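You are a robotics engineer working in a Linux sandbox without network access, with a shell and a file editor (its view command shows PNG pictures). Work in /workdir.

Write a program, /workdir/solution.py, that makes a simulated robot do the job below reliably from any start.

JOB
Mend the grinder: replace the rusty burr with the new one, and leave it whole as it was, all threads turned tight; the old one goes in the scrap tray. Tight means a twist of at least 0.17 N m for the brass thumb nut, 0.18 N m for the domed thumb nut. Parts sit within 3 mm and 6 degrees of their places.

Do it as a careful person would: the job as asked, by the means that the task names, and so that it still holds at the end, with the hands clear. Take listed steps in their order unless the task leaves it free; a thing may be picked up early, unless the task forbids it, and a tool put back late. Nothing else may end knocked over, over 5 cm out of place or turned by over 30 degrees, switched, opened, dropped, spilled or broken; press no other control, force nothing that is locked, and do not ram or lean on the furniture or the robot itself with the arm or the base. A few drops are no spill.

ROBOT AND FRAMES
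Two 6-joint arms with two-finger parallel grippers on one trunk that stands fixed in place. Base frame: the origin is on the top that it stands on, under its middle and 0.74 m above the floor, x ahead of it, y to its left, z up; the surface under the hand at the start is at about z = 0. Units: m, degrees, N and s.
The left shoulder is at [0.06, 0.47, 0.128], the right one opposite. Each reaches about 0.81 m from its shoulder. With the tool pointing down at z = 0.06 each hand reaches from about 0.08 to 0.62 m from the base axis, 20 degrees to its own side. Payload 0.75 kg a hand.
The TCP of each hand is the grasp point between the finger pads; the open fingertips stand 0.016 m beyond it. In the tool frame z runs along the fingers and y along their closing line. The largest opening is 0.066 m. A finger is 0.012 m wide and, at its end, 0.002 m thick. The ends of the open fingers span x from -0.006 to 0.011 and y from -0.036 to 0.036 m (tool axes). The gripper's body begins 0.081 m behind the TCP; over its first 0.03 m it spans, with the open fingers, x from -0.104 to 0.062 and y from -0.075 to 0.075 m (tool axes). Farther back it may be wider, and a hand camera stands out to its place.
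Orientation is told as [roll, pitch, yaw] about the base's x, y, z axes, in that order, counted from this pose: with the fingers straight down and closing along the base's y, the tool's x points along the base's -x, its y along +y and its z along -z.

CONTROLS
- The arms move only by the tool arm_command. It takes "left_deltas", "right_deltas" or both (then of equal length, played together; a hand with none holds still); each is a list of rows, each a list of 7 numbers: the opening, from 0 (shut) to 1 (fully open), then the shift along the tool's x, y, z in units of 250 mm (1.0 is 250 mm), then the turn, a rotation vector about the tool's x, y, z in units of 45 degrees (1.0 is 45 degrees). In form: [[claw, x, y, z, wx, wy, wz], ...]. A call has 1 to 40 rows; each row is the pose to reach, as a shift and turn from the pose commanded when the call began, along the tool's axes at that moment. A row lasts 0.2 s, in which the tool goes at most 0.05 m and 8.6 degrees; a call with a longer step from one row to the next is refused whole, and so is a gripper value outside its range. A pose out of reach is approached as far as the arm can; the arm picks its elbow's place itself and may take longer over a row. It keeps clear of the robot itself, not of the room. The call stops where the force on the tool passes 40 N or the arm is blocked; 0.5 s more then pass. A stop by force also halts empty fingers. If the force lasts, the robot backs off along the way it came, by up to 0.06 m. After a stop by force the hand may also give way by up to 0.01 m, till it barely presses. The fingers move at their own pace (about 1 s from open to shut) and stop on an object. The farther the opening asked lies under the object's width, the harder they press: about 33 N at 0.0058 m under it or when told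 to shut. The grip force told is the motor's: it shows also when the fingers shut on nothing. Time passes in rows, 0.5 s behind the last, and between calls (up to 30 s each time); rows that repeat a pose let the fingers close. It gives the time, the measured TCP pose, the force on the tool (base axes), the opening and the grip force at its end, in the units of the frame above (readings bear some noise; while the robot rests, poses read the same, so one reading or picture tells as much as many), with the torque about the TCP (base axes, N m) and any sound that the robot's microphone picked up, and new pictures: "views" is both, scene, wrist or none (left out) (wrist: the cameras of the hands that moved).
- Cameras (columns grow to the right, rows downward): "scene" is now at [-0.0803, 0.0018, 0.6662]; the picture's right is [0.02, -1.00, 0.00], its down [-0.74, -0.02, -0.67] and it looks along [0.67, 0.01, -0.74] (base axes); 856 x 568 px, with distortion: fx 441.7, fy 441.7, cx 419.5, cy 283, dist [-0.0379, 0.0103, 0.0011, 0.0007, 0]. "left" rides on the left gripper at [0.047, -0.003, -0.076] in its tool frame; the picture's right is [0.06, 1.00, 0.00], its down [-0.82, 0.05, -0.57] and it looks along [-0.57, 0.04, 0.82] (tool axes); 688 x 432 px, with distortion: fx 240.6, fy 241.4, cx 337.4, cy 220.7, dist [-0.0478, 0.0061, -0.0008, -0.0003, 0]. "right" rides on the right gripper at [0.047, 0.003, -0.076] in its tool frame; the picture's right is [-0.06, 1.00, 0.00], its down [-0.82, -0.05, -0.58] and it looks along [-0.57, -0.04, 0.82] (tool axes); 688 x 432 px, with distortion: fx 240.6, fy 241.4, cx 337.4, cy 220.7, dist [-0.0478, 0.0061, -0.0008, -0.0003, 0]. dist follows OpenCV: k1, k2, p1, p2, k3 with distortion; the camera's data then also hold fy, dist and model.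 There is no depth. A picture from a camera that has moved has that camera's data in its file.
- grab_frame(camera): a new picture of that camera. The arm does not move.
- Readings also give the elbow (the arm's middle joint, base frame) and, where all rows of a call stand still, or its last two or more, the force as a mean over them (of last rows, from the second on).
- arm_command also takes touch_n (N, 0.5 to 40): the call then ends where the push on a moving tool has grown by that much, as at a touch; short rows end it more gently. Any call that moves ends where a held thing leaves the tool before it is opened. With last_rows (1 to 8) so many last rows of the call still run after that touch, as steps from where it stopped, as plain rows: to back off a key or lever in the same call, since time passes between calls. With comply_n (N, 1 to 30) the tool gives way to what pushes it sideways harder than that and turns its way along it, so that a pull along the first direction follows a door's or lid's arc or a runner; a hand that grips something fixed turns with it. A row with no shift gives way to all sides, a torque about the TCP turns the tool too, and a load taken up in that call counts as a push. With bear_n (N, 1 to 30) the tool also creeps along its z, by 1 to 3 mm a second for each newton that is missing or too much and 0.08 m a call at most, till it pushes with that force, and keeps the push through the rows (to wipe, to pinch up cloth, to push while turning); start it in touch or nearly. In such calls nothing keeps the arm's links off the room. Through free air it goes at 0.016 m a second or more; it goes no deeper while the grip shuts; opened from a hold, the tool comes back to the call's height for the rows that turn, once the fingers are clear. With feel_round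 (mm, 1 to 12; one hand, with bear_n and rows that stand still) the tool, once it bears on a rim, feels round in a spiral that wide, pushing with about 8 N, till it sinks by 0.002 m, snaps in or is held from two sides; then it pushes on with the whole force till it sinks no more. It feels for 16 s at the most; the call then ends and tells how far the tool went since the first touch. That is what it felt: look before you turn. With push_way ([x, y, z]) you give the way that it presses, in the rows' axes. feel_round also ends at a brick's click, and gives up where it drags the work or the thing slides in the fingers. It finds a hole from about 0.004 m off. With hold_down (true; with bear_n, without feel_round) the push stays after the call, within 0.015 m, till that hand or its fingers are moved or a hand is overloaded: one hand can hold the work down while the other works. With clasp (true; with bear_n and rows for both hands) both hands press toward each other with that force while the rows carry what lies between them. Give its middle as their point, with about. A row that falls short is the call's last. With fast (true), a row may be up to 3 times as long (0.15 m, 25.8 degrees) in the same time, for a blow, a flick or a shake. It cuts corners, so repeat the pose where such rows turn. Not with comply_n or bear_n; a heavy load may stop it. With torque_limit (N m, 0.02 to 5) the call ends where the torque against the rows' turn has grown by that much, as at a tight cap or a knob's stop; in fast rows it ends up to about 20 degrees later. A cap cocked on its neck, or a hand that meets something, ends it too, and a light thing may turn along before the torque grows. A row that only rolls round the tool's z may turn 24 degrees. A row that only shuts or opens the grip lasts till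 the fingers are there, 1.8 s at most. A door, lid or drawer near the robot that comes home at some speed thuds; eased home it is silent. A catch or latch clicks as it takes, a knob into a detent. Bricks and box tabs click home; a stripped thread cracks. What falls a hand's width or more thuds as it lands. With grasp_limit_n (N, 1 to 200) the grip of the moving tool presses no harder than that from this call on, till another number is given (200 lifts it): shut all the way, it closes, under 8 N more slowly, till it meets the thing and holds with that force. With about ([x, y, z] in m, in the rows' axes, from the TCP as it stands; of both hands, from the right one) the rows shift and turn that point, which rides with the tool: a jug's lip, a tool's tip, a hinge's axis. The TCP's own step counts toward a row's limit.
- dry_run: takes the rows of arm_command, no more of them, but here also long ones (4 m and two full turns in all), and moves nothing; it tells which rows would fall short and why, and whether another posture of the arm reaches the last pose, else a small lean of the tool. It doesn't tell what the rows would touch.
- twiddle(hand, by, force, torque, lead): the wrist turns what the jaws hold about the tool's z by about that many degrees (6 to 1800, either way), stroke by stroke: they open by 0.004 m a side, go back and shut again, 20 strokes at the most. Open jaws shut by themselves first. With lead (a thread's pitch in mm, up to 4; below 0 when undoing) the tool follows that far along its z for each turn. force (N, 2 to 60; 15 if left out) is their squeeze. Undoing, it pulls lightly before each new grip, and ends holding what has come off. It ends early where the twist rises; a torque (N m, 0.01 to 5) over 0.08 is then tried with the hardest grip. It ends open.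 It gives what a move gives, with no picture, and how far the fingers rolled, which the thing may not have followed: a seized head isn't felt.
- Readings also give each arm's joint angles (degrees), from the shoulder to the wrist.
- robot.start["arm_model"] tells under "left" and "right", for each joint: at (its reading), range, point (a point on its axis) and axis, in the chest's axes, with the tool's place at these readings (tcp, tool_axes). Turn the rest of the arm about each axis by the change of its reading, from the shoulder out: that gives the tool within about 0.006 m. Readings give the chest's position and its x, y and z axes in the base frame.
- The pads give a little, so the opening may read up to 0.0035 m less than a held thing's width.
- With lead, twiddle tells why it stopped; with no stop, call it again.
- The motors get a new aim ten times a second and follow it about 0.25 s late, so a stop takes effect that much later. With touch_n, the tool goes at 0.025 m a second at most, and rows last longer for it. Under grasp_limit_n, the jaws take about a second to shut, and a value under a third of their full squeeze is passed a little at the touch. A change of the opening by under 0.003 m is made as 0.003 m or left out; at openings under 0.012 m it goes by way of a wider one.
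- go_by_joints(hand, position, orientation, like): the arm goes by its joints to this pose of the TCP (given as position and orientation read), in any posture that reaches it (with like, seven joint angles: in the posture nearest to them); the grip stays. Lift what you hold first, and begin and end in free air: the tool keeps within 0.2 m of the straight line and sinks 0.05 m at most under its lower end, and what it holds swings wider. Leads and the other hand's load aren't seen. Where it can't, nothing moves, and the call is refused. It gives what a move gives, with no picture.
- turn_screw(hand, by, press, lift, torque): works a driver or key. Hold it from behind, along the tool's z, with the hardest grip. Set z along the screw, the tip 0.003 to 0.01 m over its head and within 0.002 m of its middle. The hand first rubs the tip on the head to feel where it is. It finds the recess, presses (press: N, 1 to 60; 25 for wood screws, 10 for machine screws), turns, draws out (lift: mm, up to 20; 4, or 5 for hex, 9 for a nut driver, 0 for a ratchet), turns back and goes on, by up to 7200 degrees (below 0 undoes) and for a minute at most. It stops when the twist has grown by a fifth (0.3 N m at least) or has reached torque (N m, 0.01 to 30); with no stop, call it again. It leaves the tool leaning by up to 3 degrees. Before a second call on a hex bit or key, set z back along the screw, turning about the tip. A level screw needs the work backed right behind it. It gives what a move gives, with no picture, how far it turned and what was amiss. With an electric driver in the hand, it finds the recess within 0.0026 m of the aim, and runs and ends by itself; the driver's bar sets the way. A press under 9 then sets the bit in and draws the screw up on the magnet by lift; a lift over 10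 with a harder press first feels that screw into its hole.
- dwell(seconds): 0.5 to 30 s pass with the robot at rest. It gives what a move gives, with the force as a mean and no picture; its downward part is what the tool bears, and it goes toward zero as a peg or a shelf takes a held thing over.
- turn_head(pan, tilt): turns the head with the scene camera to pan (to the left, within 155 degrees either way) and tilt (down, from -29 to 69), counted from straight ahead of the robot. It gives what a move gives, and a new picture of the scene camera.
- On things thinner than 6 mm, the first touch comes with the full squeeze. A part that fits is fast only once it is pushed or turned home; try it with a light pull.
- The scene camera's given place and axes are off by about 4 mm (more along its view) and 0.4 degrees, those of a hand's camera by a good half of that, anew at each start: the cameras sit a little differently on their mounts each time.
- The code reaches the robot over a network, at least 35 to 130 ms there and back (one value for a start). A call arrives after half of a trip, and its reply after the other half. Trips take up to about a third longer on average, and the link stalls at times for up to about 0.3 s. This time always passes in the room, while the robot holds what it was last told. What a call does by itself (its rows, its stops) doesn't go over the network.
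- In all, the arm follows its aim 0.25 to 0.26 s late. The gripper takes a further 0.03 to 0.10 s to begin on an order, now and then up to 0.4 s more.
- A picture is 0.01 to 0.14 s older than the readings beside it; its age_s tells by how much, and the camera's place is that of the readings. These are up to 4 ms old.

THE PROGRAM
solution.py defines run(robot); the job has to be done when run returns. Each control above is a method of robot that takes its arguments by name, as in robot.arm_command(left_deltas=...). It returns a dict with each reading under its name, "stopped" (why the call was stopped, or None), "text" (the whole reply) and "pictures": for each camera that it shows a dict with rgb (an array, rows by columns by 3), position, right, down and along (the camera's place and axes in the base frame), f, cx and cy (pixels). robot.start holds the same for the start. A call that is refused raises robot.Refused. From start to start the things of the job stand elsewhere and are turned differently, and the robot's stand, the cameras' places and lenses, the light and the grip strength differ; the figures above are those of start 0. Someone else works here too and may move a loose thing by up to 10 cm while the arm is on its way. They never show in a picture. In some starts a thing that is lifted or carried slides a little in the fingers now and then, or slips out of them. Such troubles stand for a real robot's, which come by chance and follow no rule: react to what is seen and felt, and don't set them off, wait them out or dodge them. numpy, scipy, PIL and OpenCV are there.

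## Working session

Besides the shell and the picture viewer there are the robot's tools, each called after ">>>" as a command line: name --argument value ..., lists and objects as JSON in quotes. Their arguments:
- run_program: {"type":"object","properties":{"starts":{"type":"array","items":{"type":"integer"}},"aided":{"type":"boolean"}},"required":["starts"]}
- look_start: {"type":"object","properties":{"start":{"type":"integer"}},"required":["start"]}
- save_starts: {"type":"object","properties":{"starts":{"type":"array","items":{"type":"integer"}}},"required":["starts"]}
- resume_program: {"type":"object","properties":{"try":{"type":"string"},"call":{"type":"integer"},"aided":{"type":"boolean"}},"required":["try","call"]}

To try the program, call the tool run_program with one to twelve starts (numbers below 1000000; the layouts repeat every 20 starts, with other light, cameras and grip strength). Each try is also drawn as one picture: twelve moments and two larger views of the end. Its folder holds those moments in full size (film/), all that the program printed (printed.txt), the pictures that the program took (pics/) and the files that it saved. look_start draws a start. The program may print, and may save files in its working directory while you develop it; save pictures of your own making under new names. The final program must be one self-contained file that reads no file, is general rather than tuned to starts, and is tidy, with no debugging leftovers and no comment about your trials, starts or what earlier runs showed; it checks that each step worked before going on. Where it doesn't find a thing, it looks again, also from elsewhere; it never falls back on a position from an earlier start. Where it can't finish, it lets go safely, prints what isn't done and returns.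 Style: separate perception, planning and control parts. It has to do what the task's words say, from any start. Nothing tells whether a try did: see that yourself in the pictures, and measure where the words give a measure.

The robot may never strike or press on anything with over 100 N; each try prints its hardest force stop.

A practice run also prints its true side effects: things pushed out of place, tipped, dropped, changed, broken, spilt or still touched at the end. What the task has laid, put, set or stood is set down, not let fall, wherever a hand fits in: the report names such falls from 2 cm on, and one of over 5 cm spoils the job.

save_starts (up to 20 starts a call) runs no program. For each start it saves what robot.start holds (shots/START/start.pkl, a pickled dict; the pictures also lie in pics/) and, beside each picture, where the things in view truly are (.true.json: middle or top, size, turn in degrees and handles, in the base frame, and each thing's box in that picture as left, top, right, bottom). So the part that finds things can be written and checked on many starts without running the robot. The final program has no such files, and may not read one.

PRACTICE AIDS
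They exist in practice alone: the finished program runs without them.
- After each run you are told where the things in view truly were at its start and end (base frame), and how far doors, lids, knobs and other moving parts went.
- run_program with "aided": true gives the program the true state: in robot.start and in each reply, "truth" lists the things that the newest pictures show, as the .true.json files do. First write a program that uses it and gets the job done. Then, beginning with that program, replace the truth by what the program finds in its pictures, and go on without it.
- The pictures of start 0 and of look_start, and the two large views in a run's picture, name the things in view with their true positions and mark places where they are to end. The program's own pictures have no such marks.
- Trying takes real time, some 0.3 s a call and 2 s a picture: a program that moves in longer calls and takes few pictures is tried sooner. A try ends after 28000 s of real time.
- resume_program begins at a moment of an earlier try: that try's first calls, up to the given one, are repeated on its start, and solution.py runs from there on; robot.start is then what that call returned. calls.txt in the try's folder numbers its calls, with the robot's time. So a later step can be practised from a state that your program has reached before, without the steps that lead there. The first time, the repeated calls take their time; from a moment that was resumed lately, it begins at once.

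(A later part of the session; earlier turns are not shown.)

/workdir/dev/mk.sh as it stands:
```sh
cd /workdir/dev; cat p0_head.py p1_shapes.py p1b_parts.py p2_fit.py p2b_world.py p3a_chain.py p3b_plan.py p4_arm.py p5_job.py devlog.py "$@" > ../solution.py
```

```bash
cd /workdir/dev; sed -n 1,330p p5_job.py
```

```text
# ======================================================================================
# Control: skills
# ======================================================================================

class Worker:
    """Finds, takes, carries, fits and turns parts, and checks each step."""

    TIGHT = 0.29        # twist, beyond that of free turning, to which nuts are tightened

    def __init__(self, robot):
        self.rig = Rig(robot)
        self.arms = self.rig.arms
        self.world = World([arm.chain.shoulder for arm in self.arms])
        self.planner = Planner(self.world, self.arms)
        self.busy = None        # the arm that is away from its rest
        self.load = None        # the thing in its hand,
        self.held = None        # that thing's pose in the tool frame, and
        self.girth = 0.0        # its width between the pads

    # ---- moving about ----

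    @staticmethod
    def rest_pose(arm):
        return pose((*(arm.chain.shoulder + [0.2, 0]), 0.29), tool_axes(0))

    def travel(self, arm, tool, margin=0.014):
        """Takes a hand to a pose by a clear way, after sending the other one to its rest."""
        if self.busy is not arm:
            self.rest()
        self.busy = arm
        load = (self.load.kind.shape, self.held) if self.load else None
        for joints in self.planner.route(arm, tool, max(arm.opening, arm.width), load, margin):
            self.check(arm, arm.swing(joints, 0.025 if load else 0.032))

    def rest(self):
        if self.busy is not None:
            self.travel(self.busy, self.rest_pose(self.busy))
            self.busy = self.busy if self.load else None

    def move(self, arm, tool, pace=0.012):
        self.check(arm, arm.go(tool, pace))

    def feel(self, arm, tool, touching=True):
        """A short move in which the load may meet something; tells whether that stopped the arm."""
        stopped = arm.go(tool, touching=touching)
        self.check_grip(arm, stopped)
        return bool(stopped)

    def check_grip(self, arm, stopped=None):
        if self.load and (abs(arm.width - self.girth) > 0.006 or "left the tool" in (stopped or "")):
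            thing, self.load = self.load, None
            thing.lose(arm.pose @ self.held)
            raise Lost(f"the {thing.name} slipped out of the hand")

    def check(self, arm, stopped=None):
        """Raises if the load has left the hand or the move was cut short."""
        self.check_grip(arm, stopped)
        if stopped:
            raise Trouble(f"the {arm.side} arm {stopped}")

    # ---- looking ----

    def clear_view(self):
        for arm in self.arms:
            self.check(arm, arm.swing(self.planner.joints_for(arm, self.rest_pose(arm))))

    def survey(self):
        """Finds the grinder and what stands round it, and aligns both arms to the grinder."""
        world = self.world
        for view in self.bench_views():
            if world.take_in(view):
                break
        else:
            raise Trouble("the grinder was not found on its board")
        for arm in reversed(self.arms):
            self.align(arm)

    def bench_views(self, count=6):
        for pan, tilt in ((0, 56), (-24, 58), (24, 58), (0, 68), (-48, 54), (48, 54))[:count]:
            self.rest()
            yield self.rig.look(pan, tilt)

    def close_views(self, point, distance, count=1):
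        """Pictures of a point from the hands' cameras, each from another side."""
        taken = []
        for arm in sorted(self.arms, key=lambda arm: distance_across(point, arm.chain.shoulder)):
            for tool in self.planner.lookouts(arm, point, distance, 0.02) if len(taken) < count else []:
                if len(taken) < count and all(np.linalg.norm(difference(tool, other)[3:]) > 70 for other in taken):
                    taken.append(tool)
                    self.travel(arm, tool)
                    arm.set_opening(FULL_OPENING)
                    view = arm.picture()
                    if point[2] > RAISED and not self.fix(arm, view, 4):
                        raise Trouble("the grinder is not where it was")
                    yield view

    def align(self, arm):
        """Learns where an arm's camera sits and what its joints are off by."""
        target = carry(self.world.body, [0, 0, 0.11])
        arm.doubt = arm.doubt + np.eye(6)
        for tool in self.planner.lookouts(arm, target, 0.23, 0.045)[:5]:
            self.travel(arm, tool, 0.045)
            arm.set_opening(FULL_OPENING)
            view = arm.picture()
            view.covered[:] = False
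            mount = camera_mount(view, arm.mount, arm.width)
            if mount is not None:
                arm.mount = mount
                if self.fix(arm, arm.picture(), 50, 0.5):
                    return
        raise Trouble(f"the {arm.side} hand's camera does not find the grinder")

    def fix(self, arm, view, tries=1, least=0.45):
        """Puts an arm's pose right by the grinder in its picture; tells whether that worked."""
        world = self.world
        unsure = [thing for thing in world.things if thing.seated and thing is not world.hopper]
        hints = [(thing.kind.shape, thing.frame) for thing in unsure if thing.kind.thread]
        others = [(thing.kind.shape, thing.frame) for thing in unsure if not thing.kind.thread]
        if self.load:
            others.append((self.load.kind.shape, arm.pose @ self.held))
        for count in sorted({tries, max(tries, 12)}):
            match = see_tool(view, arm.pose, arm.pose_doubt(), world.grinder(*unsure), hints, others, count)
            if match.share > (least if count >= 12 else 0.6) and match.count > 25:
                arm.correct(match.frame, match.covariance)
                view.frame = arm.pose @ arm.mount
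                return True
        return False

    def sight(self, arm, thing, wide=False):
        """Takes a picture of a resting part and puts its place right; tells whether it was there."""
        view, kind, solids = arm.picture(), thing.kind, self.world.solids(thing)
        pinned = thing.raised and self.fix(arm, view, 4 if wide else 1) and thing.seated
        tilt = 0.7 + 0.25 * min(tilt_of(thing.frame), 12)
        angle = [2, 1, 5] if kind is CRANK_KIND and not thing.fallen else leeway(kind, tilt, 3)
        searches = [([0.005, 0.005, 0.003] if wide else 0.002, 0.55 if pinned else 0.4)]
        for shift, least in [([0.0008, 0.0008, 0.002], 0.36)] * bool(pinned) + searches:
            match = see_part(view, kind.shape, thing.frame, shift, angle, solids, 10 if wide else 1)
            if match.share > least and match.count >= 12:
                thing.frame = match.frame
                return True
        return pinned and not kind.thread

    def sight_load(self, arm, view):
        """Puts right where the load lies in the hand: it may have slid, or swung about the closing line."""
        kind = self.load.kind
        expected, pads = arm.pose @ self.held, arm.pose @ pose(PAD)
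        guesses = [(1 - 15 * abs(slide), shifted(expected, -slide * UP)) for slide in (0, -0.004, 0.004, 0.008, 0.012)]
        guesses += [(0.9, pivot(pads[:3, 3], swing * pads[:3, 1]) @ expected) for swing in (-12, -6, 6, 12)]
        best, merit = None, 0.3
        for trust, guess in guesses:
            match = see_load(view, kind.shape, guess, pads, bool(kind.yaws), self.world.grinder())
            if trust * match.share > merit:
                best, merit = match, trust * match.share
        if best is not None:
            self.held = inverse(arm.pose) @ best.frame
        return best is not None

    # ---- searching ----

    def search_views(self, last):
        """Pictures, each with the middle and the radius of what to search in it, beginning at a last known pose."""
        points = carry(self.world.body, [(x, y, 0) for x, y in (
            (0.16, 0), (0.12, 0.2), (-0.08, 0.2), (-0.17, 0), (-0.08, -0.2), (0.12, -0.2), (0.02, -0.42), (0.02, 0.4))])
        for point in [] if last is None else [np.r_[last[:2, 3], BOARD_TOP]]:
            yield from ((view, point, 0.2) for view in self.close_views(point, 0.27))
        yield from ((view, self.world.body[:3, 3], 1.0) for view in self.bench_views(3))
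        for point in [*points, carry(self.world.body, [0, 0, 0.09])]:
            yield from ((view, point, 0.17) for view in self.close_views(point, 0.24, 3 if point[2] > RAISED else 1))

    def find(self, thing):
        """Looks for a part on its seat, round where it was lost, and all over the bench; tells whether it is found."""
        world, middle = self.world, thing.kind.shape.middle
        if thing.last is not None and distance_across(thing.last[:3, 3], world.seat(thing)[:3, 3]) < 0.03:
            for view in self.close_views(carry(world.seat(thing), middle), 0.18, 2):
                thing.frame = find_on_seat(view, world, thing)
                if thing.frame is not None:
                    thing.seated = True
                    return True
        checked = []
        for view, near, within in self.search_views(thing.last):
            for merit, match in part_guesses(view, world, thing, near, within)[:2]:
                point = carry(match.frame, middle)
                if merit > 0.7 and all(np.linalg.norm(point - other) > 0.02 for other in checked):
                    checked.append(point)
                    for close in self.close_views(point, 0.14 + thing.kind.shape.radius, 2):
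                        thing.frame = recognise(close, world, thing, point)
                        if thing.frame is not None:
                            return True
        return False

    def find_tray(self, views):
        self.world.tray = next((frame for frame in (find_tray(view, self.world) for view in views) if frame is not None), None)
        return self.world.tray is not None

    def find_all(self):
        """Finds whatever is lost, except what has fallen into the hopper while that is still on."""
        world = self.world
        if world.tray is None and not self.find_tray(view for view, _, _ in self.search_views(None)):
            raise Impasse("the scrap tray was not found")
        for thing in world.things:
            if thing.frame is None and not (thing.buried and world.hopper.seated):
                thing.buried = not self.find(thing)
                if thing.buried and not world.may_hide(thing):
                    raise Impasse(f"the {thing.name} was not found")
                if thing is world.old_burr:
                    thing.placed = world.in_tray(thing)

    # ---- taking ----

    def approach(self, thing, grasp):
        """Brings the open fingers round a part, steering by the hand's camera."""
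        arm = grasp.arm
        if self.busy is not arm:
            self.rest()
        arm.set_opening(grasp.girth + FINGER_ROOM)
        hover = min(thing.kind.clear, 0.06) if thing.seated else HOVER
        self.travel(arm, shifted(grasp.tool(thing), hover * UP))
        for height in (0.022, 0.0):
            self.insist(arm, thing, wide=height > 0)
            tool = grasp.tool(thing)
            arm.settle(shifted(tool, (arm.pose[2, 3] - tool[2, 3]) * UP), side=0.0025, angle=2)
            self.move(arm, shifted(tool, (height + 0.002) * UP), 0.008)
        self.sight(arm, thing)
        self.check(arm, arm.settle(grasp.tool(thing), side=0.001, height=0.0013))
        arm.relax()

    def insist(self, arm, thing, wide=False):
        """Sights a part, a second time if need be, or else gives it up as lost."""
        if not self.sight(arm, thing, wide) and not self.sight(arm, thing, wide=True):
            thing.lose(thing.frame)
            raise Lost(f"the {thing.name} is not where it should be")

    def take(self, thing, grasp):
        """Grips a part, undoing it if it is a nut on its thread, and lifts it clear."""
        arm, kind, world = grasp.arm, thing.kind, self.world
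        self.approach(thing, grasp)
        clear = world.seat(thing)[2, 3] + kind.clear if thing.seated else thing.frame[2, 3] + 0.022
        thing.placed = False
        if thing is world.dome and thing.seated:
            world.crank.frame = world.seat(world.crank) @ CRANK_SAG
        if thing.seated and kind.thread:
            self.unscrew(arm, thing)
        else:
            arm.set_opening(0.0)
            self.held = inverse(arm.pose) @ thing.frame
            if thing.seated and not any(self.comes_off(arm, 0.004, limit + kind.weight) for limit in (13, 20)):
                raise Trouble(f"the {thing.name} is stuck")
        self.load, self.girth, thing.frame, thing.seated = thing, grasp.girth, None, False
        self.check(arm)
        self.lift(arm, clear)
        self.sight_load(arm, arm.picture())
        self.lift(arm, clear)

    def comes_off(self, arm, step, limit):
        """Pulls at what the hand grips, step by step up to a limit of force; tells whether it rose."""
        start = arm.pose
        for aim in step * np.arange(1, 6):
            stopped = arm.go(shifted(start, aim * UP), touching=True)
            rise = arm.pose[2, 3] - start[2, 3]
            if stopped or arm.read("wrist_force")[2] < -limit and rise < aim - 0.0008:
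                break
            if rise > 0.004:
                return True
        arm.relax()
        return False

    def lift(self, arm, z):
        """Raises the load straight up till its underside is at z."""
        line = arm.pose
        for _ in range(8):
            rise = z - (arm.pose @ self.held)[2, 3]
            if rise < 0.003:
                return
            self.move(arm, pose((*line[:2, 3], arm.pose[2, 3] + min(rise, 0.03)), line[:3, :3]), 0.008)
            if arm.read("wrist_force")[2] < -14 - self.load.kind.weight:
                arm.relax()
                self.wiggle(arm)
        raise Trouble(f"the {self.load.name} does not come free")

    # ---- putting ----

    def tool_for(self, frame, height=0.0):
        """The pose of the tool that holds the load at a height over a pose."""
        return shifted(frame, height * UP) @ inverse(self.held)

    def height_over(self, arm, frame):
        return (arm.pose @ self.held)[2, 3] - frame[2, 3]

    def lower(self, arm, frame, gate=None):
        """Lowers the load toward a pose till it bears on something."""
        aim, idle = self.height_over(arm, frame), 0
        while aim > -0.022 and idle < 4:
            before = self.height_over(arm, frame)
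            wary = before < 0.016 or gate is not None and -0.024 < before - gate < 0.012
            step = 0.0025 if wary else 0.006
            touching = before < (gate or 0.004) + step
            aim = (min(aim, before) if touching else before) - step
            stopped = self.feel(arm, self.tool_for(frame, aim), touching)
            progress = (before - self.height_over(arm, frame)) / step
            idle = idle + 1 if progress < 0.25 else 0
            if stopped or arm.read("wrist_force")[2] + self.load.kind.weight > (7 if progress < 0.5 else 14):
                return

    def wiggle(self, arm):
        """Rocks the load a little to all sides; tells whether it sank."""
        centre = arm.pose
        for radius in (0.001, 0.002):
            for angle in np.radians(np.arange(0, 360, 90) + 45000 * radius):
                step = np.r_[radius * np.cos(angle), radius * np.sin(angle), -0.003, 0, 0, 2 * np.cos(angle)]
                self.feel(arm, nudged(centre, step))
                if arm.pose[2, 3] < centre[2, 3] - 0.0018:
                    return True
        return False

    def release(self, arm, frame, seated=False):
        """Lets go of the load, which is then taken to be in that pose, and draws the hand up."""
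        arm.relax()
        self.load.frame, self.load.seated, self.load = frame, seated, None
        arm.set_opening(self.girth + FINGER_ROOM)
        self.move(arm, shifted(arm.pose, 0.035 * UP))

    def hover(self, arm, goal, height=HOVER):
        """Carries the load to a height over its goal; gives the pose that it is to take there."""
        put = self.planner.plan_put(arm, self.load, self.held, goal)
        if put is None:
            raise Trouble(f"there is no way to put the {self.load.name} down")
        self.travel(arm, self.tool_for(put[1], height))
        return put[1]

    def set_down(self, arm, goal):
```

```bash
cd /workdir/dev; sed -n 331,641p p5_job.py
```

```text
        """Stands the load on the board or in the tray."""
        thing, world = self.load, self.world
        frame = self.hover(arm, goal)
        view = arm.picture()
        self.sight_load(arm, view)
        if goal == "tray":
            if not self.find_tray(chain([view], self.bench_views())):
                raise Lost("the scrap tray is not where it was")
            frame = self.hover(arm, goal)
        self.lower(arm, frame)
        height = self.height_over(arm, frame)
        if height > 0.013:
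            world.shunned.append((thing.kind.shape, frame))
            raise Trouble(f"something is in the way of the {thing.name}")
        self.release(arm, upright(*(arm.pose @ self.held)[:2, 3], height + carry(frame, thing.kind.shape.corners)[:, 2].min(),
                                  yaw_of(arm.pose @ self.held)))
        self.insist(arm, thing, wide=True)
        thing.placed = goal == "tray" and world.in_tray(thing)

    def line_up(self, arm, frame, height, wide=False):
        """Holds the load over a pose on the grinder, by pictures that show both."""
        for attempt in range(4):
            view = arm.picture()
            seen = self.fix(arm, view, 4 if wide and attempt == 0 else 1) & self.sight_load(arm, view)
            tool = self.tool_for(frame, height)
            miss = difference(tool, arm.pose)
            if seen and np.hypot(*miss[:2]) < 0.001 and abs(miss[2]) < 0.004:
                return
            self.check(arm, arm.settle(tool, height=0.003))
        if not seen:
            raise Trouble(f"the {self.load.name} is not seen over its seat")

    def mount(self, arm):
        """Puts the load on its seat, and tightens it if it is a nut."""
        thing, kind = self.load, self.load.kind
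        frame = self.hover(arm, "seat", kind.clear)
        self.line_up(arm, frame, kind.clear - 0.003, wide=True)
        if kind.clear - kind.gate > 0.02:
            self.move(arm, self.tool_for(frame, kind.gate + 0.018), 0.008)
            self.line_up(arm, frame, kind.gate + 0.012)
        self.sink(arm, frame)
        if kind.thread:
            self.screw(arm, thing)
        else:
            self.release(arm, frame @ CRANK_SAG if kind is CRANK_KIND else frame, seated=True)
        self.inspect(arm, thing)

    def sink(self, arm, frame):
        """Lowers the load along its shaft or stud; where it catches, eases it up and lines it up anew."""
        kind = self.load.kind
        for attempt in range(6):
            self.lower(arm, frame, kind.gate)
            view = arm.picture()
            self.fix(arm, view)
            self.sight_load(arm, view)
            height = self.height_over(arm, frame)
            if height < ((kind.thread + kind.gate) / 2 if kind.thread else 0.0035):
                return
            if attempt % 2 == 0 or not self.wiggle(arm):
                arm.relax()
                self.lift(arm, frame[2, 3] + height + 0.007)
                self.line_up(arm, frame, height + 0.005)
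        raise Trouble(f"the {self.load.name} does not go onto its seat")

    def inspect(self, arm, thing):
        """Checks that a part sits on its seat, if need be from farther off."""
        seat = self.world.seat(thing)
        views = self.close_views(carry(seat, thing.kind.shape.middle), 0.18, 2)
        frames = chain([thing.frame] if self.sight(arm, thing) else [], (find_on_seat(view, self.world, thing) for view in views))
        for frame in frames:
            if frame is not None:
                thing.frame, thing.placed = frame, np.linalg.norm(difference(frame, seat)[:3]) < 0.0028
                if thing.placed:
                    return
        raise Trouble(f"the {thing.name} does not sit right")

    # ---- threads ----

    def centre(self, arm, thing, yaw, drop=0.0):
        """Looks at a nut between the open fingers and centres them on it; gives its height over its seat."""
        thing.frame = shifted(thing.frame, -drop * UP)
        self.insist(arm, thing)
        self.check(arm, arm.settle(upright(*thing.frame[:3, 3]) @ grasp_for(thing.kind, yaw), side=0.001))
        arm.relax()
        return thing.frame[2, 3] - self.world.seat(thing)[2, 3]

    @staticmethod
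    def strokes(arm, kind, sweep, count, **options):
        """Grips, turns clockwise by sweep, lets go and turns back, count times."""
        wide = kind.opening
        return arm.roll([(0, 0), (0, sweep), (0, sweep), (wide, sweep), (wide, 0), (wide, 0)] * count, **options)

    def roll_to(self, arm, kind, turning, share):
        """Turns the open fingers to a share of the clockwise stroke."""
        angle = share * turning.sweep - turning.used(arm.yaw)
        if abs(angle) > 3:
            self.check(arm, arm.roll([(kind.opening, angle)] * 2))

    @staticmethod
    def most_strokes(sweep):
        return 40 // (4 + 2 * int(np.ceil(sweep / 23.5)))

    def unscrew(self, arm, thing):
        """Turns a nut off its thread, pulling at it after each of the last strokes; ends with it in the grip."""
        kind, turning = thing.kind, self.turning(arm, thing)
        sweep, per_stroke = turning.sweep, turning.sweep / 360 * PITCH
        self.roll_to(arm, kind, turning, 1)
        turned, count = 0.0, 0
        while turned < 2 * kind.thread:
            height = max(turned, self.centre(arm, thing, turning.first - sweep, -count * per_stroke))
            count = min(self.most_strokes(sweep), int((kind.thread - 0.0005 - height) / per_stroke))
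            if count > 0:
                self.check(arm, self.strokes(arm, kind, -sweep, count))
            else:
                count, self.held = 1, inverse(arm.pose) @ shifted(thing.frame, per_stroke * UP)
                self.check(arm, arm.roll([(0, 0), (0, -sweep), (0, -sweep)]))
                if self.comes_off(arm, 0.0018, 8):
                    return
                self.check(arm, arm.roll([(kind.opening, 0), (kind.opening, sweep), (kind.opening, sweep)]))
            turned += count * per_stroke
        raise Trouble(f"the {thing.name} does not come off its thread")

    def turning(self, arm, thing):
        turning = self.planner.turning(arm, thing)
        if turning is None:
            raise Trouble(f"there is no room to turn the {thing.name}")
        return turning

    def screw(self, arm, thing):
        """Starts the held nut on its thread, runs it down and tightens it."""
        kind, turning = thing.kind, self.turning(arm, thing)
        sweep, wide = turning.sweep, kind.opening
        self.check(arm, arm.roll([(0, sweep), (0, sweep)]))
        arm.relax()
        thing.frame, thing.seated, self.load = upright(*(arm.pose @ self.held)[:3, 3]), True, None
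        self.check(arm, arm.roll([(wide, 0), (wide, -sweep), (wide, -sweep)]))
        self.run_down(arm, thing, turning)
        for _ in range(3):
            if thing is self.world.dome and not self.crank_within(arm, turning, 1.5):
                self.straighten_crank()
                self.approach(thing, Grasp(arm, grasp_for(kind, turning.first - yaw_of(thing.frame)), kind.girth))
            self.tighten(arm, thing, turning)
            if thing is not self.world.dome or self.crank_within(arm, turning, 3.5):
                return self.move(arm, shifted(arm.pose, 0.022 * UP))
            self.roll_to(arm, kind, turning, 1)
            self.check(arm, self.strokes(arm, kind, -sweep, 1))
            self.roll_to(arm, kind, turning, 0)
        raise Trouble("the crank does not stay straight")

    def run_down(self, arm, thing, turning):
        """Spins a nut down till it is about a turn from its seat."""
        per_stroke = turning.sweep / 360 * PITCH
        turned, count = per_stroke, 0
        while turned < 2 * thing.kind.thread:
            left = self.centre(arm, thing, turning.first, count * per_stroke)
            count = min(self.most_strokes(turning.sweep), int((left - 0.0012) / per_stroke))
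            if count < 1:
                return
            self.check(arm, self.strokes(arm, thing.kind, turning.sweep, count))
            turned += count * per_stroke
        raise Trouble(f"the {thing.name} does not run down its thread")

    def tighten(self, arm, thing, turning):
        free = []
        for _ in range(8):
            for _ in range(1 if turning.sweep > 120 else 3):
                if self.snug(arm, thing.kind, turning, free):
                    return
            self.centre(arm, thing, turning.first)
        raise Trouble(f"the {thing.name} does not get tight")

    def crank_within(self, arm, turning, limit):
        """Whether the crank, which has play on its square, is seen within so many degrees of its place."""
        crank, seat = self.world.crank, self.world.seat(self.world.crank)
        for share in (0, 0.5, 1):
            self.roll_to(arm, DOMED_KIND, turning, share)
            view = arm.picture()
            self.fix(arm, view)
            match = see_part(view, CRANK, seat, [0.0007, 0.0007, 0.0005], [1.5, 0.5, 5], self.world.solids(crank), 16)
            if match.share > 0.35 and match.count > 18:
                crank.frame = match.frame
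                self.roll_to(arm, DOMED_KIND, turning, 0)
                return abs(wrap(yaw_of(match.frame) - yaw_of(seat))) < limit
        return False

    def straighten_crank(self):
        """Shuts the fingers on the crank's knob where it ought to be."""
        self.move(self.busy, shifted(self.busy.pose, 0.025 * UP))
        plan = self.planner.plan_knob(self.busy)
        if plan is None:
            raise Trouble("the crank's knob cannot be reached")
        arm, tool = plan
        self.travel(arm, shifted(tool, KNOB_KIND.clear * UP))
        arm.set_opening(FULL_OPENING)
        self.fix(arm, arm.picture(), 4)
        self.move(arm, tool)
        self.fix(arm, arm.picture())
        arm.settle(tool, height=0.003)
        arm.set_opening(0.0)
        arm.set_opening(KNOB_KIND.opening)
        self.world.crank.frame = self.world.seat(self.world.crank)
        self.move(arm, shifted(tool, KNOB_KIND.clear * UP))

    def snug(self, arm, kind, turning, free):
        """One slow stroke that feels for the seat, and there tightens the nut; tells whether it is tight."""
        sweep, tight = turning.sweep, False
        if arm.roll([(0, 0), (0, sweep), (0, sweep)], pace=8, torque_limit=0.1):
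            friction, twists = np.clip(np.median(free or [0.06]), 0.03, 0.15), [0, 0]
            while not tight and turning.used(arm.yaw) < sweep + 2:
                if len(twists) > 8 and max(twists[-3:]) < friction + 0.07:
                    break
                arm.roll([(0, 2.0)] * 3)
                twists.append(arm.read("ft_torque")[2])
                tight = np.mean(twists[-2:]) > friction + self.TIGHT
        else:
            free.append(arm.read("ft_torque")[2])
        arm.set_opening(kind.opening)
        if not tight:
            self.roll_to(arm, kind, turning, 0)
        return tight

    # ---- whole steps ----

    def bring(self, thing, goal):
        """Brings a part to its goal, or first stands it up or puts it where the other arm reaches it."""
        if thing.fallen:
            goal, grasp = "aside", self.planner.plan_righting(thing)
        else:
            grasp = self.planner.plan_take(thing, goal, self.busy)
            if grasp is None:
                goal, grasp = "between", self.planner.plan_take(thing, "between", self.busy)
        if grasp is None:
            raise Trouble(f"the {thing.name} cannot be reached")
        self.take(thing, grasp)
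        if goal == "seat":
            self.mount(grasp.arm)
        else:
            self.set_down(grasp.arm, goal)

    def put_away(self, arm):
        """Sets the load aside or, where that cannot be done, lowers it onto whatever is under it."""
        thing, seat = self.load, self.world.seat(self.load)
        position = (arm.pose @ self.held)[:3, 3]
        try:
            threaded = distance_across(position, seat[:3, 3]) < 0.01
            self.lift(arm, seat[2, 3] + thing.kind.clear if threaded else position[2] + 0.015)
            self.set_down(arm, "aside")
        except Trouble:
            if self.load:
                self.lower(arm, shifted(arm.pose @ self.held, -(arm.pose @ self.held)[2, 3] * UP))
                thing.lose(arm.pose @ self.held)
                self.release(arm, None)

    def withdraw(self):
        """Empties the working hand and draws it up."""
        arm = self.busy
        if self.load:
            self.put_away(arm)
        elif arm is not None:
            arm.relax()
            if arm.opening == 0:
                arm.set_opening(min(max(arm.width, 0.01) + FINGER_ROOM, FULL_OPENING))
            with suppress(Trouble):
                self.move(arm, shifted(arm.pose, 0.03 * UP))


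# ======================================================================================
# The job
# ======================================================================================

MOST_STEPS, MOST_SETBACKS = 48, 14


def mend(worker):
    """Works step by step from what is known to be where, and takes up the work again after a setback."""
    setbacks, upset, unsure = 0, False, True
    worker.clear_view()
    for _ in range(MOST_STEPS):
        try:
            if upset:
                worker.withdraw()
            if unsure:
                worker.survey()
            upset = unsure = False
            worker.find_all()
            step = worker.planner.next_step()
            if step is None:
                return
            worker.bring(*step)
        except Trouble as trouble:
            print(f"Setback: {trouble}")
            setbacks, upset, unsure = setbacks + 1, True, unsure or not isinstance(trouble, Lost)
            if setbacks > MOST_SETBACKS:
                break
    raise Impasse("too much went wrong")


def run(robot):
    worker = Worker(robot)
    try:
        mend(worker)
        print("The grinder has its new burr and is whole again; the rusty burr is in the scrap tray.")
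    except Exception as error:
        undone = ", ".join(thing.name for thing in worker.world.things if not thing.placed)
        print(f"Not finished: {error}. Not in place: {undone}.")
        with suppress(Trouble):
            worker.withdraw()
    with suppress(Trouble):
        worker.rest()
```

```bash
cd /workdir/dev; cat dv.py t5.py t6.py t11.py t12.py; ls /workdir/shots/0 /workdir/shots/0/pics; ls /workdir/runs | tail -30 | tr '\n' ' '
```

```text
import sys,pickle,glob,os
_src=''.join(open('/workdir/dev/'+f).read() for f in open('/workdir/dev/mk.sh').read().split('cat ')[1].split(' devlog')[0].split())
exec(_src)
np.set_printoptions(suppress=True,linewidth=200,precision=4)
def rundir(n): return glob.glob('/workdir/runs/%03d_*'%n if isinstance(n,int) else '/workdir/runs/%03d_start%d'%tuple(n))[0]
def loadlog(n): return pickle.load(open(rundir(n)+'/log.pkl','rb'))
def views(n):
    out=[]
    for i,(a,b,d) in enumerate(loadlog(n)):
        if a=='grab':
            v=View(d['picture']); v.i=i+1; v.cam=b; v.d=d; v.given=v.frame
            if 'frame' in d: v.frame=d['frame']
            out.append(v)
    return out
def draw(v,pts=(),k=2,roi=None,gam=1,label=None):
    im=v.rgb[...,::-1]
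    if gam!=1: im=(255*(im/255.)**gam).astype(np.uint8)
    im=cv2.resize(im,None,fx=k,fy=k,interpolation=cv2.INTER_CUBIC)
    for P,col in zip(pts,[(0,255,0),(255,0,255),(255,255,0),(0,0,255)]*9):
        for u,w in (v.project(np.asarray(P)[:,:3]) if np.shape(P)[-1]>=3 else P):
            if 0<=u<2000 and 0<=w<2000: cv2.circle(im,(int(round((u+.5)*k-.5)),int(round((w+.5)*k-.5))),1,col,-1)
    if roi: im=im[int(roi[1]*k):int(roi[3]*k),int(roi[0]*k):int(roi[2]*k)].copy()
    cv2.putText(im,str(label if label is not None else getattr(v,'i','')),(3,15),0,.5,(0,255,255),1)
    return im
def grid(ims,n,path='/workdir/pics/z.png'):
    h=max(i.shape[0] for i in ims); w=max(i.shape[1] for i in ims)
    ims=[cv2.copyMakeBorder(i,0,h-i.shape[0],0,w-i.shape[1],cv2.BORDER_CONSTANT) for i in ims]
    while len(ims)%n: ims.append(ims[0]*0)
    cv2.imwrite(path,np.vstack([np.hstack(ims[i:i+n]) for i in range(0,len(ims),n)]))
def mm(v): return np.round(np.asarray(v)*1e3,1).tolist()
def plot(ys,x=None,w=950,h=230,title='',dots=False):
    im=np.full((h,w,3),255,np.uint8); lo=min(np.nanmin(y) for y in ys); hi=max(np.nanmax(y) for y in ys)+1e-9
    for y,col in zip(ys,[(200,0,0),(0,0,220),(0,150,0),(0,140,200),(150,0,150),(0,0,0)]):
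        xx=np.arange(len(y)) if x is None else np.asarray(x); P=np.c_[45+(xx-xx.min())/(np.ptp(xx)+1e-9)*(w-55),h-10-(np.asarray(y)-lo)/(hi-lo)*(h-20)].astype(np.int32)
        if not dots: cv2.polylines(im,[P],False,col,1,cv2.LINE_AA)
        for p in P: cv2.circle(im,tuple(int(a) for a in p),2,col,-1)
    cv2.putText(im,'%.2f'%hi,(0,14),0,.4,0); cv2.putText(im,'%.2f'%lo,(0,h-6),0,.4,0); cv2.putText(im,title+(' x %.2f..%.2f'%(xx.min(),xx.max()) if x is not None else ''),(60,14),0,.45,0); cv2.rectangle(im,(0,0),(w-1,h-1),(180,180,180))
    return im
def state(run,call):
    import io; key,b=pickle.load(open(rundir(run)+'/state.pkl','rb'))[call]
    class U(pickle.Unpickler):
        def persistent_load(s,k): return globals()[k]
    return U(io.BytesIO(b)).load()
def grabs(run,calls=None):
    out=[]; files=sorted([f for f in glob.glob(rundir(run)+'/pics/*.png') if 'scene' not in f and '/000_' not in f],key=lambda f:int(os.path.basename(f).split('_')[0])); L=[l for l in loadlog(run) if l[0]=='grab']
    if len(files)!=len(L): print('pics',len(files),'grabs',len(L))
    for (a,b,d,n),f in zip(L,files[-len(L):]):
        if calls is None or n in calls:
            pic=dict(d['cam']); pic['rgb']=cv2.imread(f)[...,::-1]; v=View(pic); v.i=n; v.cam=b; v.d=d; v.given=v.frame
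            v.frame=d['mount']; cov=np.zeros(v.covered.shape,np.uint8)
            for hull in Fingers(d['width']).hulls: cv2.fillConvexPoly(cov,cv2.convexHull(v.project(hull).astype(np.int32)),1)
            v.covered=cv2.dilate(cov,np.ones((7,7),np.uint8))>0
            v.frame=d['fits'][-1][0] if 'fits' in d else d['tool']@d['mount']; out.append(v)
    return out
from dv import *
import json,time
class Fake: pass
def setup(n):
    Fake.start=s=pickle.load(open('/workdir/shots/%d/start.pkl'%n,'rb')); rig=Rig(Fake); T={t['name']:t for t in json.load(open('/workdir/shots/%d/pics/000_scene.true.json'%n))['things']}
    W=World([a.chain.shoulder for a in rig.arms]); g=T['coffee grinder']['centre']; W.move_body(upright(g[0],g[1],.012)); W.board=upright(g[0]+.06,g[1],.012); W.tray=upright(*T['scrap tray']['centre'][:2],0,90)
    W.new_burr.frame=upright(*T['burr']['centre'][:2],.012)
    return rig,W,Planner(W,rig.arms)
if __name__=='__main__':
    rig,W,P=setup(17); th=W.dome
    a,g=P.plan_take(th,'aside',None); print(a.side)
    j=P.joints_for(a,shifted(th.frame@g,th.kind.clear*UP)); th.frame=None; th.seated=False; st,F=P.plan_put(a,th,inverse(g),'aside'); a.joints=j
    print(st,F[:3,3]); cloud=W.cloud()
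    tool=F@g; low=P.joints_for(a,tool); print(low, P.gap(a,low,.037,cloud), P.gap(a,low,.057,cloud[cloud[:,2]>tool[2,3]-.005]))
    e=P.joints_for(a,shifted(tool,.025*UP))
    for s in np.linspace(0,1,11):
        q=j+s*(e-j); print(q.round(),mm(a.chain.tool_at(q)[:3,3]),P.gap(a,q,.026,cloud,(th.kind.shape,inverse(g))))
from t5 import *
import cProfile
def go(n,dx=0):
    rig,W,P=setup(n); busy=None; print("start",n,[len(P.lookouts(a,carry(W.body,[0,0,.11]),.23,.045)) for a in rig.arms])
    for th,goal in [(t,'aside') for t in W.things[:5]]+[(W.old_burr,'tray')]+[(t,'seat') for t in (W.new_burr,W.hopper,*W.nuts[::-1],W.crank,W.dome)]:
        t0=time.time(); p=P.plan_take(th,goal,busy)
        if p is None: print('  ',th.name,goal,'NONE'); th.frame=None; th.seated=False; continue
        a,g=p
        if busy is not a:
            if busy: busy.joints=P.route(busy,Worker.rest_pose(busy),.04)[-1]
            a.joints=P.joints_for(a,Worker.rest_pose(a))
        busy=a; tn=P.turning(a,th) if th.kind.thread else None; lift=th.kind.clear if th.seated else HOVER
        t1=time.time(); r0=P.route(a,shifted(th.frame@g,min(lift,.06)*UP),th.kind.opening)
        j=P.joints_for(a,shifted(th.frame@g,(lift if th.seated else .022)*UP)); th.frame=None; th.seated=False; st,F=P.plan_put(a,th,inverse(g),goal); a.joints=j
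        t2=time.time(); r=P.route(a,shifted(F@g,(th.kind.clear if goal=='seat' else .025)*UP),th.kind.girth,(th.kind.shape,inverse(g)))
        th.frame=F; th.seated=goal=='seat'; a.joints=P.joints_for(a,shifted(F@g,(.022 if th.kind.thread and th.seated else .035)*UP))
        z=lambda r:[round(a.chain.tool_at(x)[2,3]*1e3) for x in r]
        print('  ',th.name,goal,a.side,'lean %.0f'%tilt_of(g[:3,:3]@TOOL_DOWN),'el %.0f ro %.0f -> %.0f %.0f'%(j[2],j[5],r[-1][2],r[-1][5]),np.round(F[:2,3]*1e3),round(yaw_of(F)),'str %.0f'%st,tn and tn.sweep,z(r0),z(r),'%.0f %.0f %.0fs'%(t1-t0,t2-t1,time.time()-t2))
for n in eval(sys.argv[1]): go(n)
rig,W,P=setup(int(sys.argv[1][1:].split(",")[0])); print("knob",[(lambda p:(p[0].side,round(tilt_of(p[1][:3,:3]@TOOL_DOWN))))(P.plan_knob(a)) for a in rig.arms])
from dv import *
def show(run,calls,shape,k=4,half=55,gam=.7,which=None):
    ims=[]
    for v in grabs(run,calls):
        fits=v.d.get('fits')
        if not fits: continue
        f=max(fits,key=lambda f:f[3]); F=f[2]; o=placed(F,shape.outline(carry(inverse(F),v.eye))); o=o[visible(v,o[:,:3])]; c=v.project(carry(F,shape.middle)); c=np.clip(c,half,[688-half,432-half])
        ims.append(draw(v,[o],k=k,roi=(c[0]-half,c[1]-half,c[0]+half,c[1]+half),gam=gam,label='%d %.2f'%(v.i,f[3])))
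    return ims
if __name__=='__main__':
    grid(show((15,16),range(333,398),BURR,k=3)[:8]+show((15,16),[454],BURR,k=3)+show((15,6),range(262,275),BURR,k=3)[:3],4)
from t9 import *
import re
def calls(run,pat):
    return [int(l.split()[0]) for l in open(rundir(run)+'/trace.txt') if re.search(pat,l)]
def brings(run): return [(int(l.split()[0]),' '.join(l.split()[2:-3]),l.split()[-3]) for l in open(rundir(run)+'/trace.txt') if ' BRING ' in l]
if __name__=='__main__':
  for s in (1,2,6,16,17):
    run=(15,s); c0=[c for c,n,g in brings(run) if n=='rusty burr'][0]; W=state(run,c0).world; data=[]
    for v in grabs(run,[c for c in calls(run,'sight rusty burr') if c>c0][:3]):
        data.append((v,collect(v,[(BODY,W.body),(BURR,W.seat(W.old_burr))])))
    bundle(data,.3)
/workdir/shots/0:
pics
start.pkl

/workdir/shots/0/pics:
000_left.json
000_left.png
000_left.true.json
000_right.json
000_right.png
000_right.true.json
000_scene.json
000_scene.png
000_scene.true.json
010_start4 011_start25 011_start27 011_start4 012_start4 013_start4 014_start0 014_start1 014_start16 014_start17 014_start2 014_start6 015_start0 015_start1 015_start16 015_start17 015_start2 015_start6 016_start10 016_start11 016_start12 016_start13 016_start14 016_start15 016_start3 016_start4 016_start5 016_start7 016_start8 016_start9 
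```

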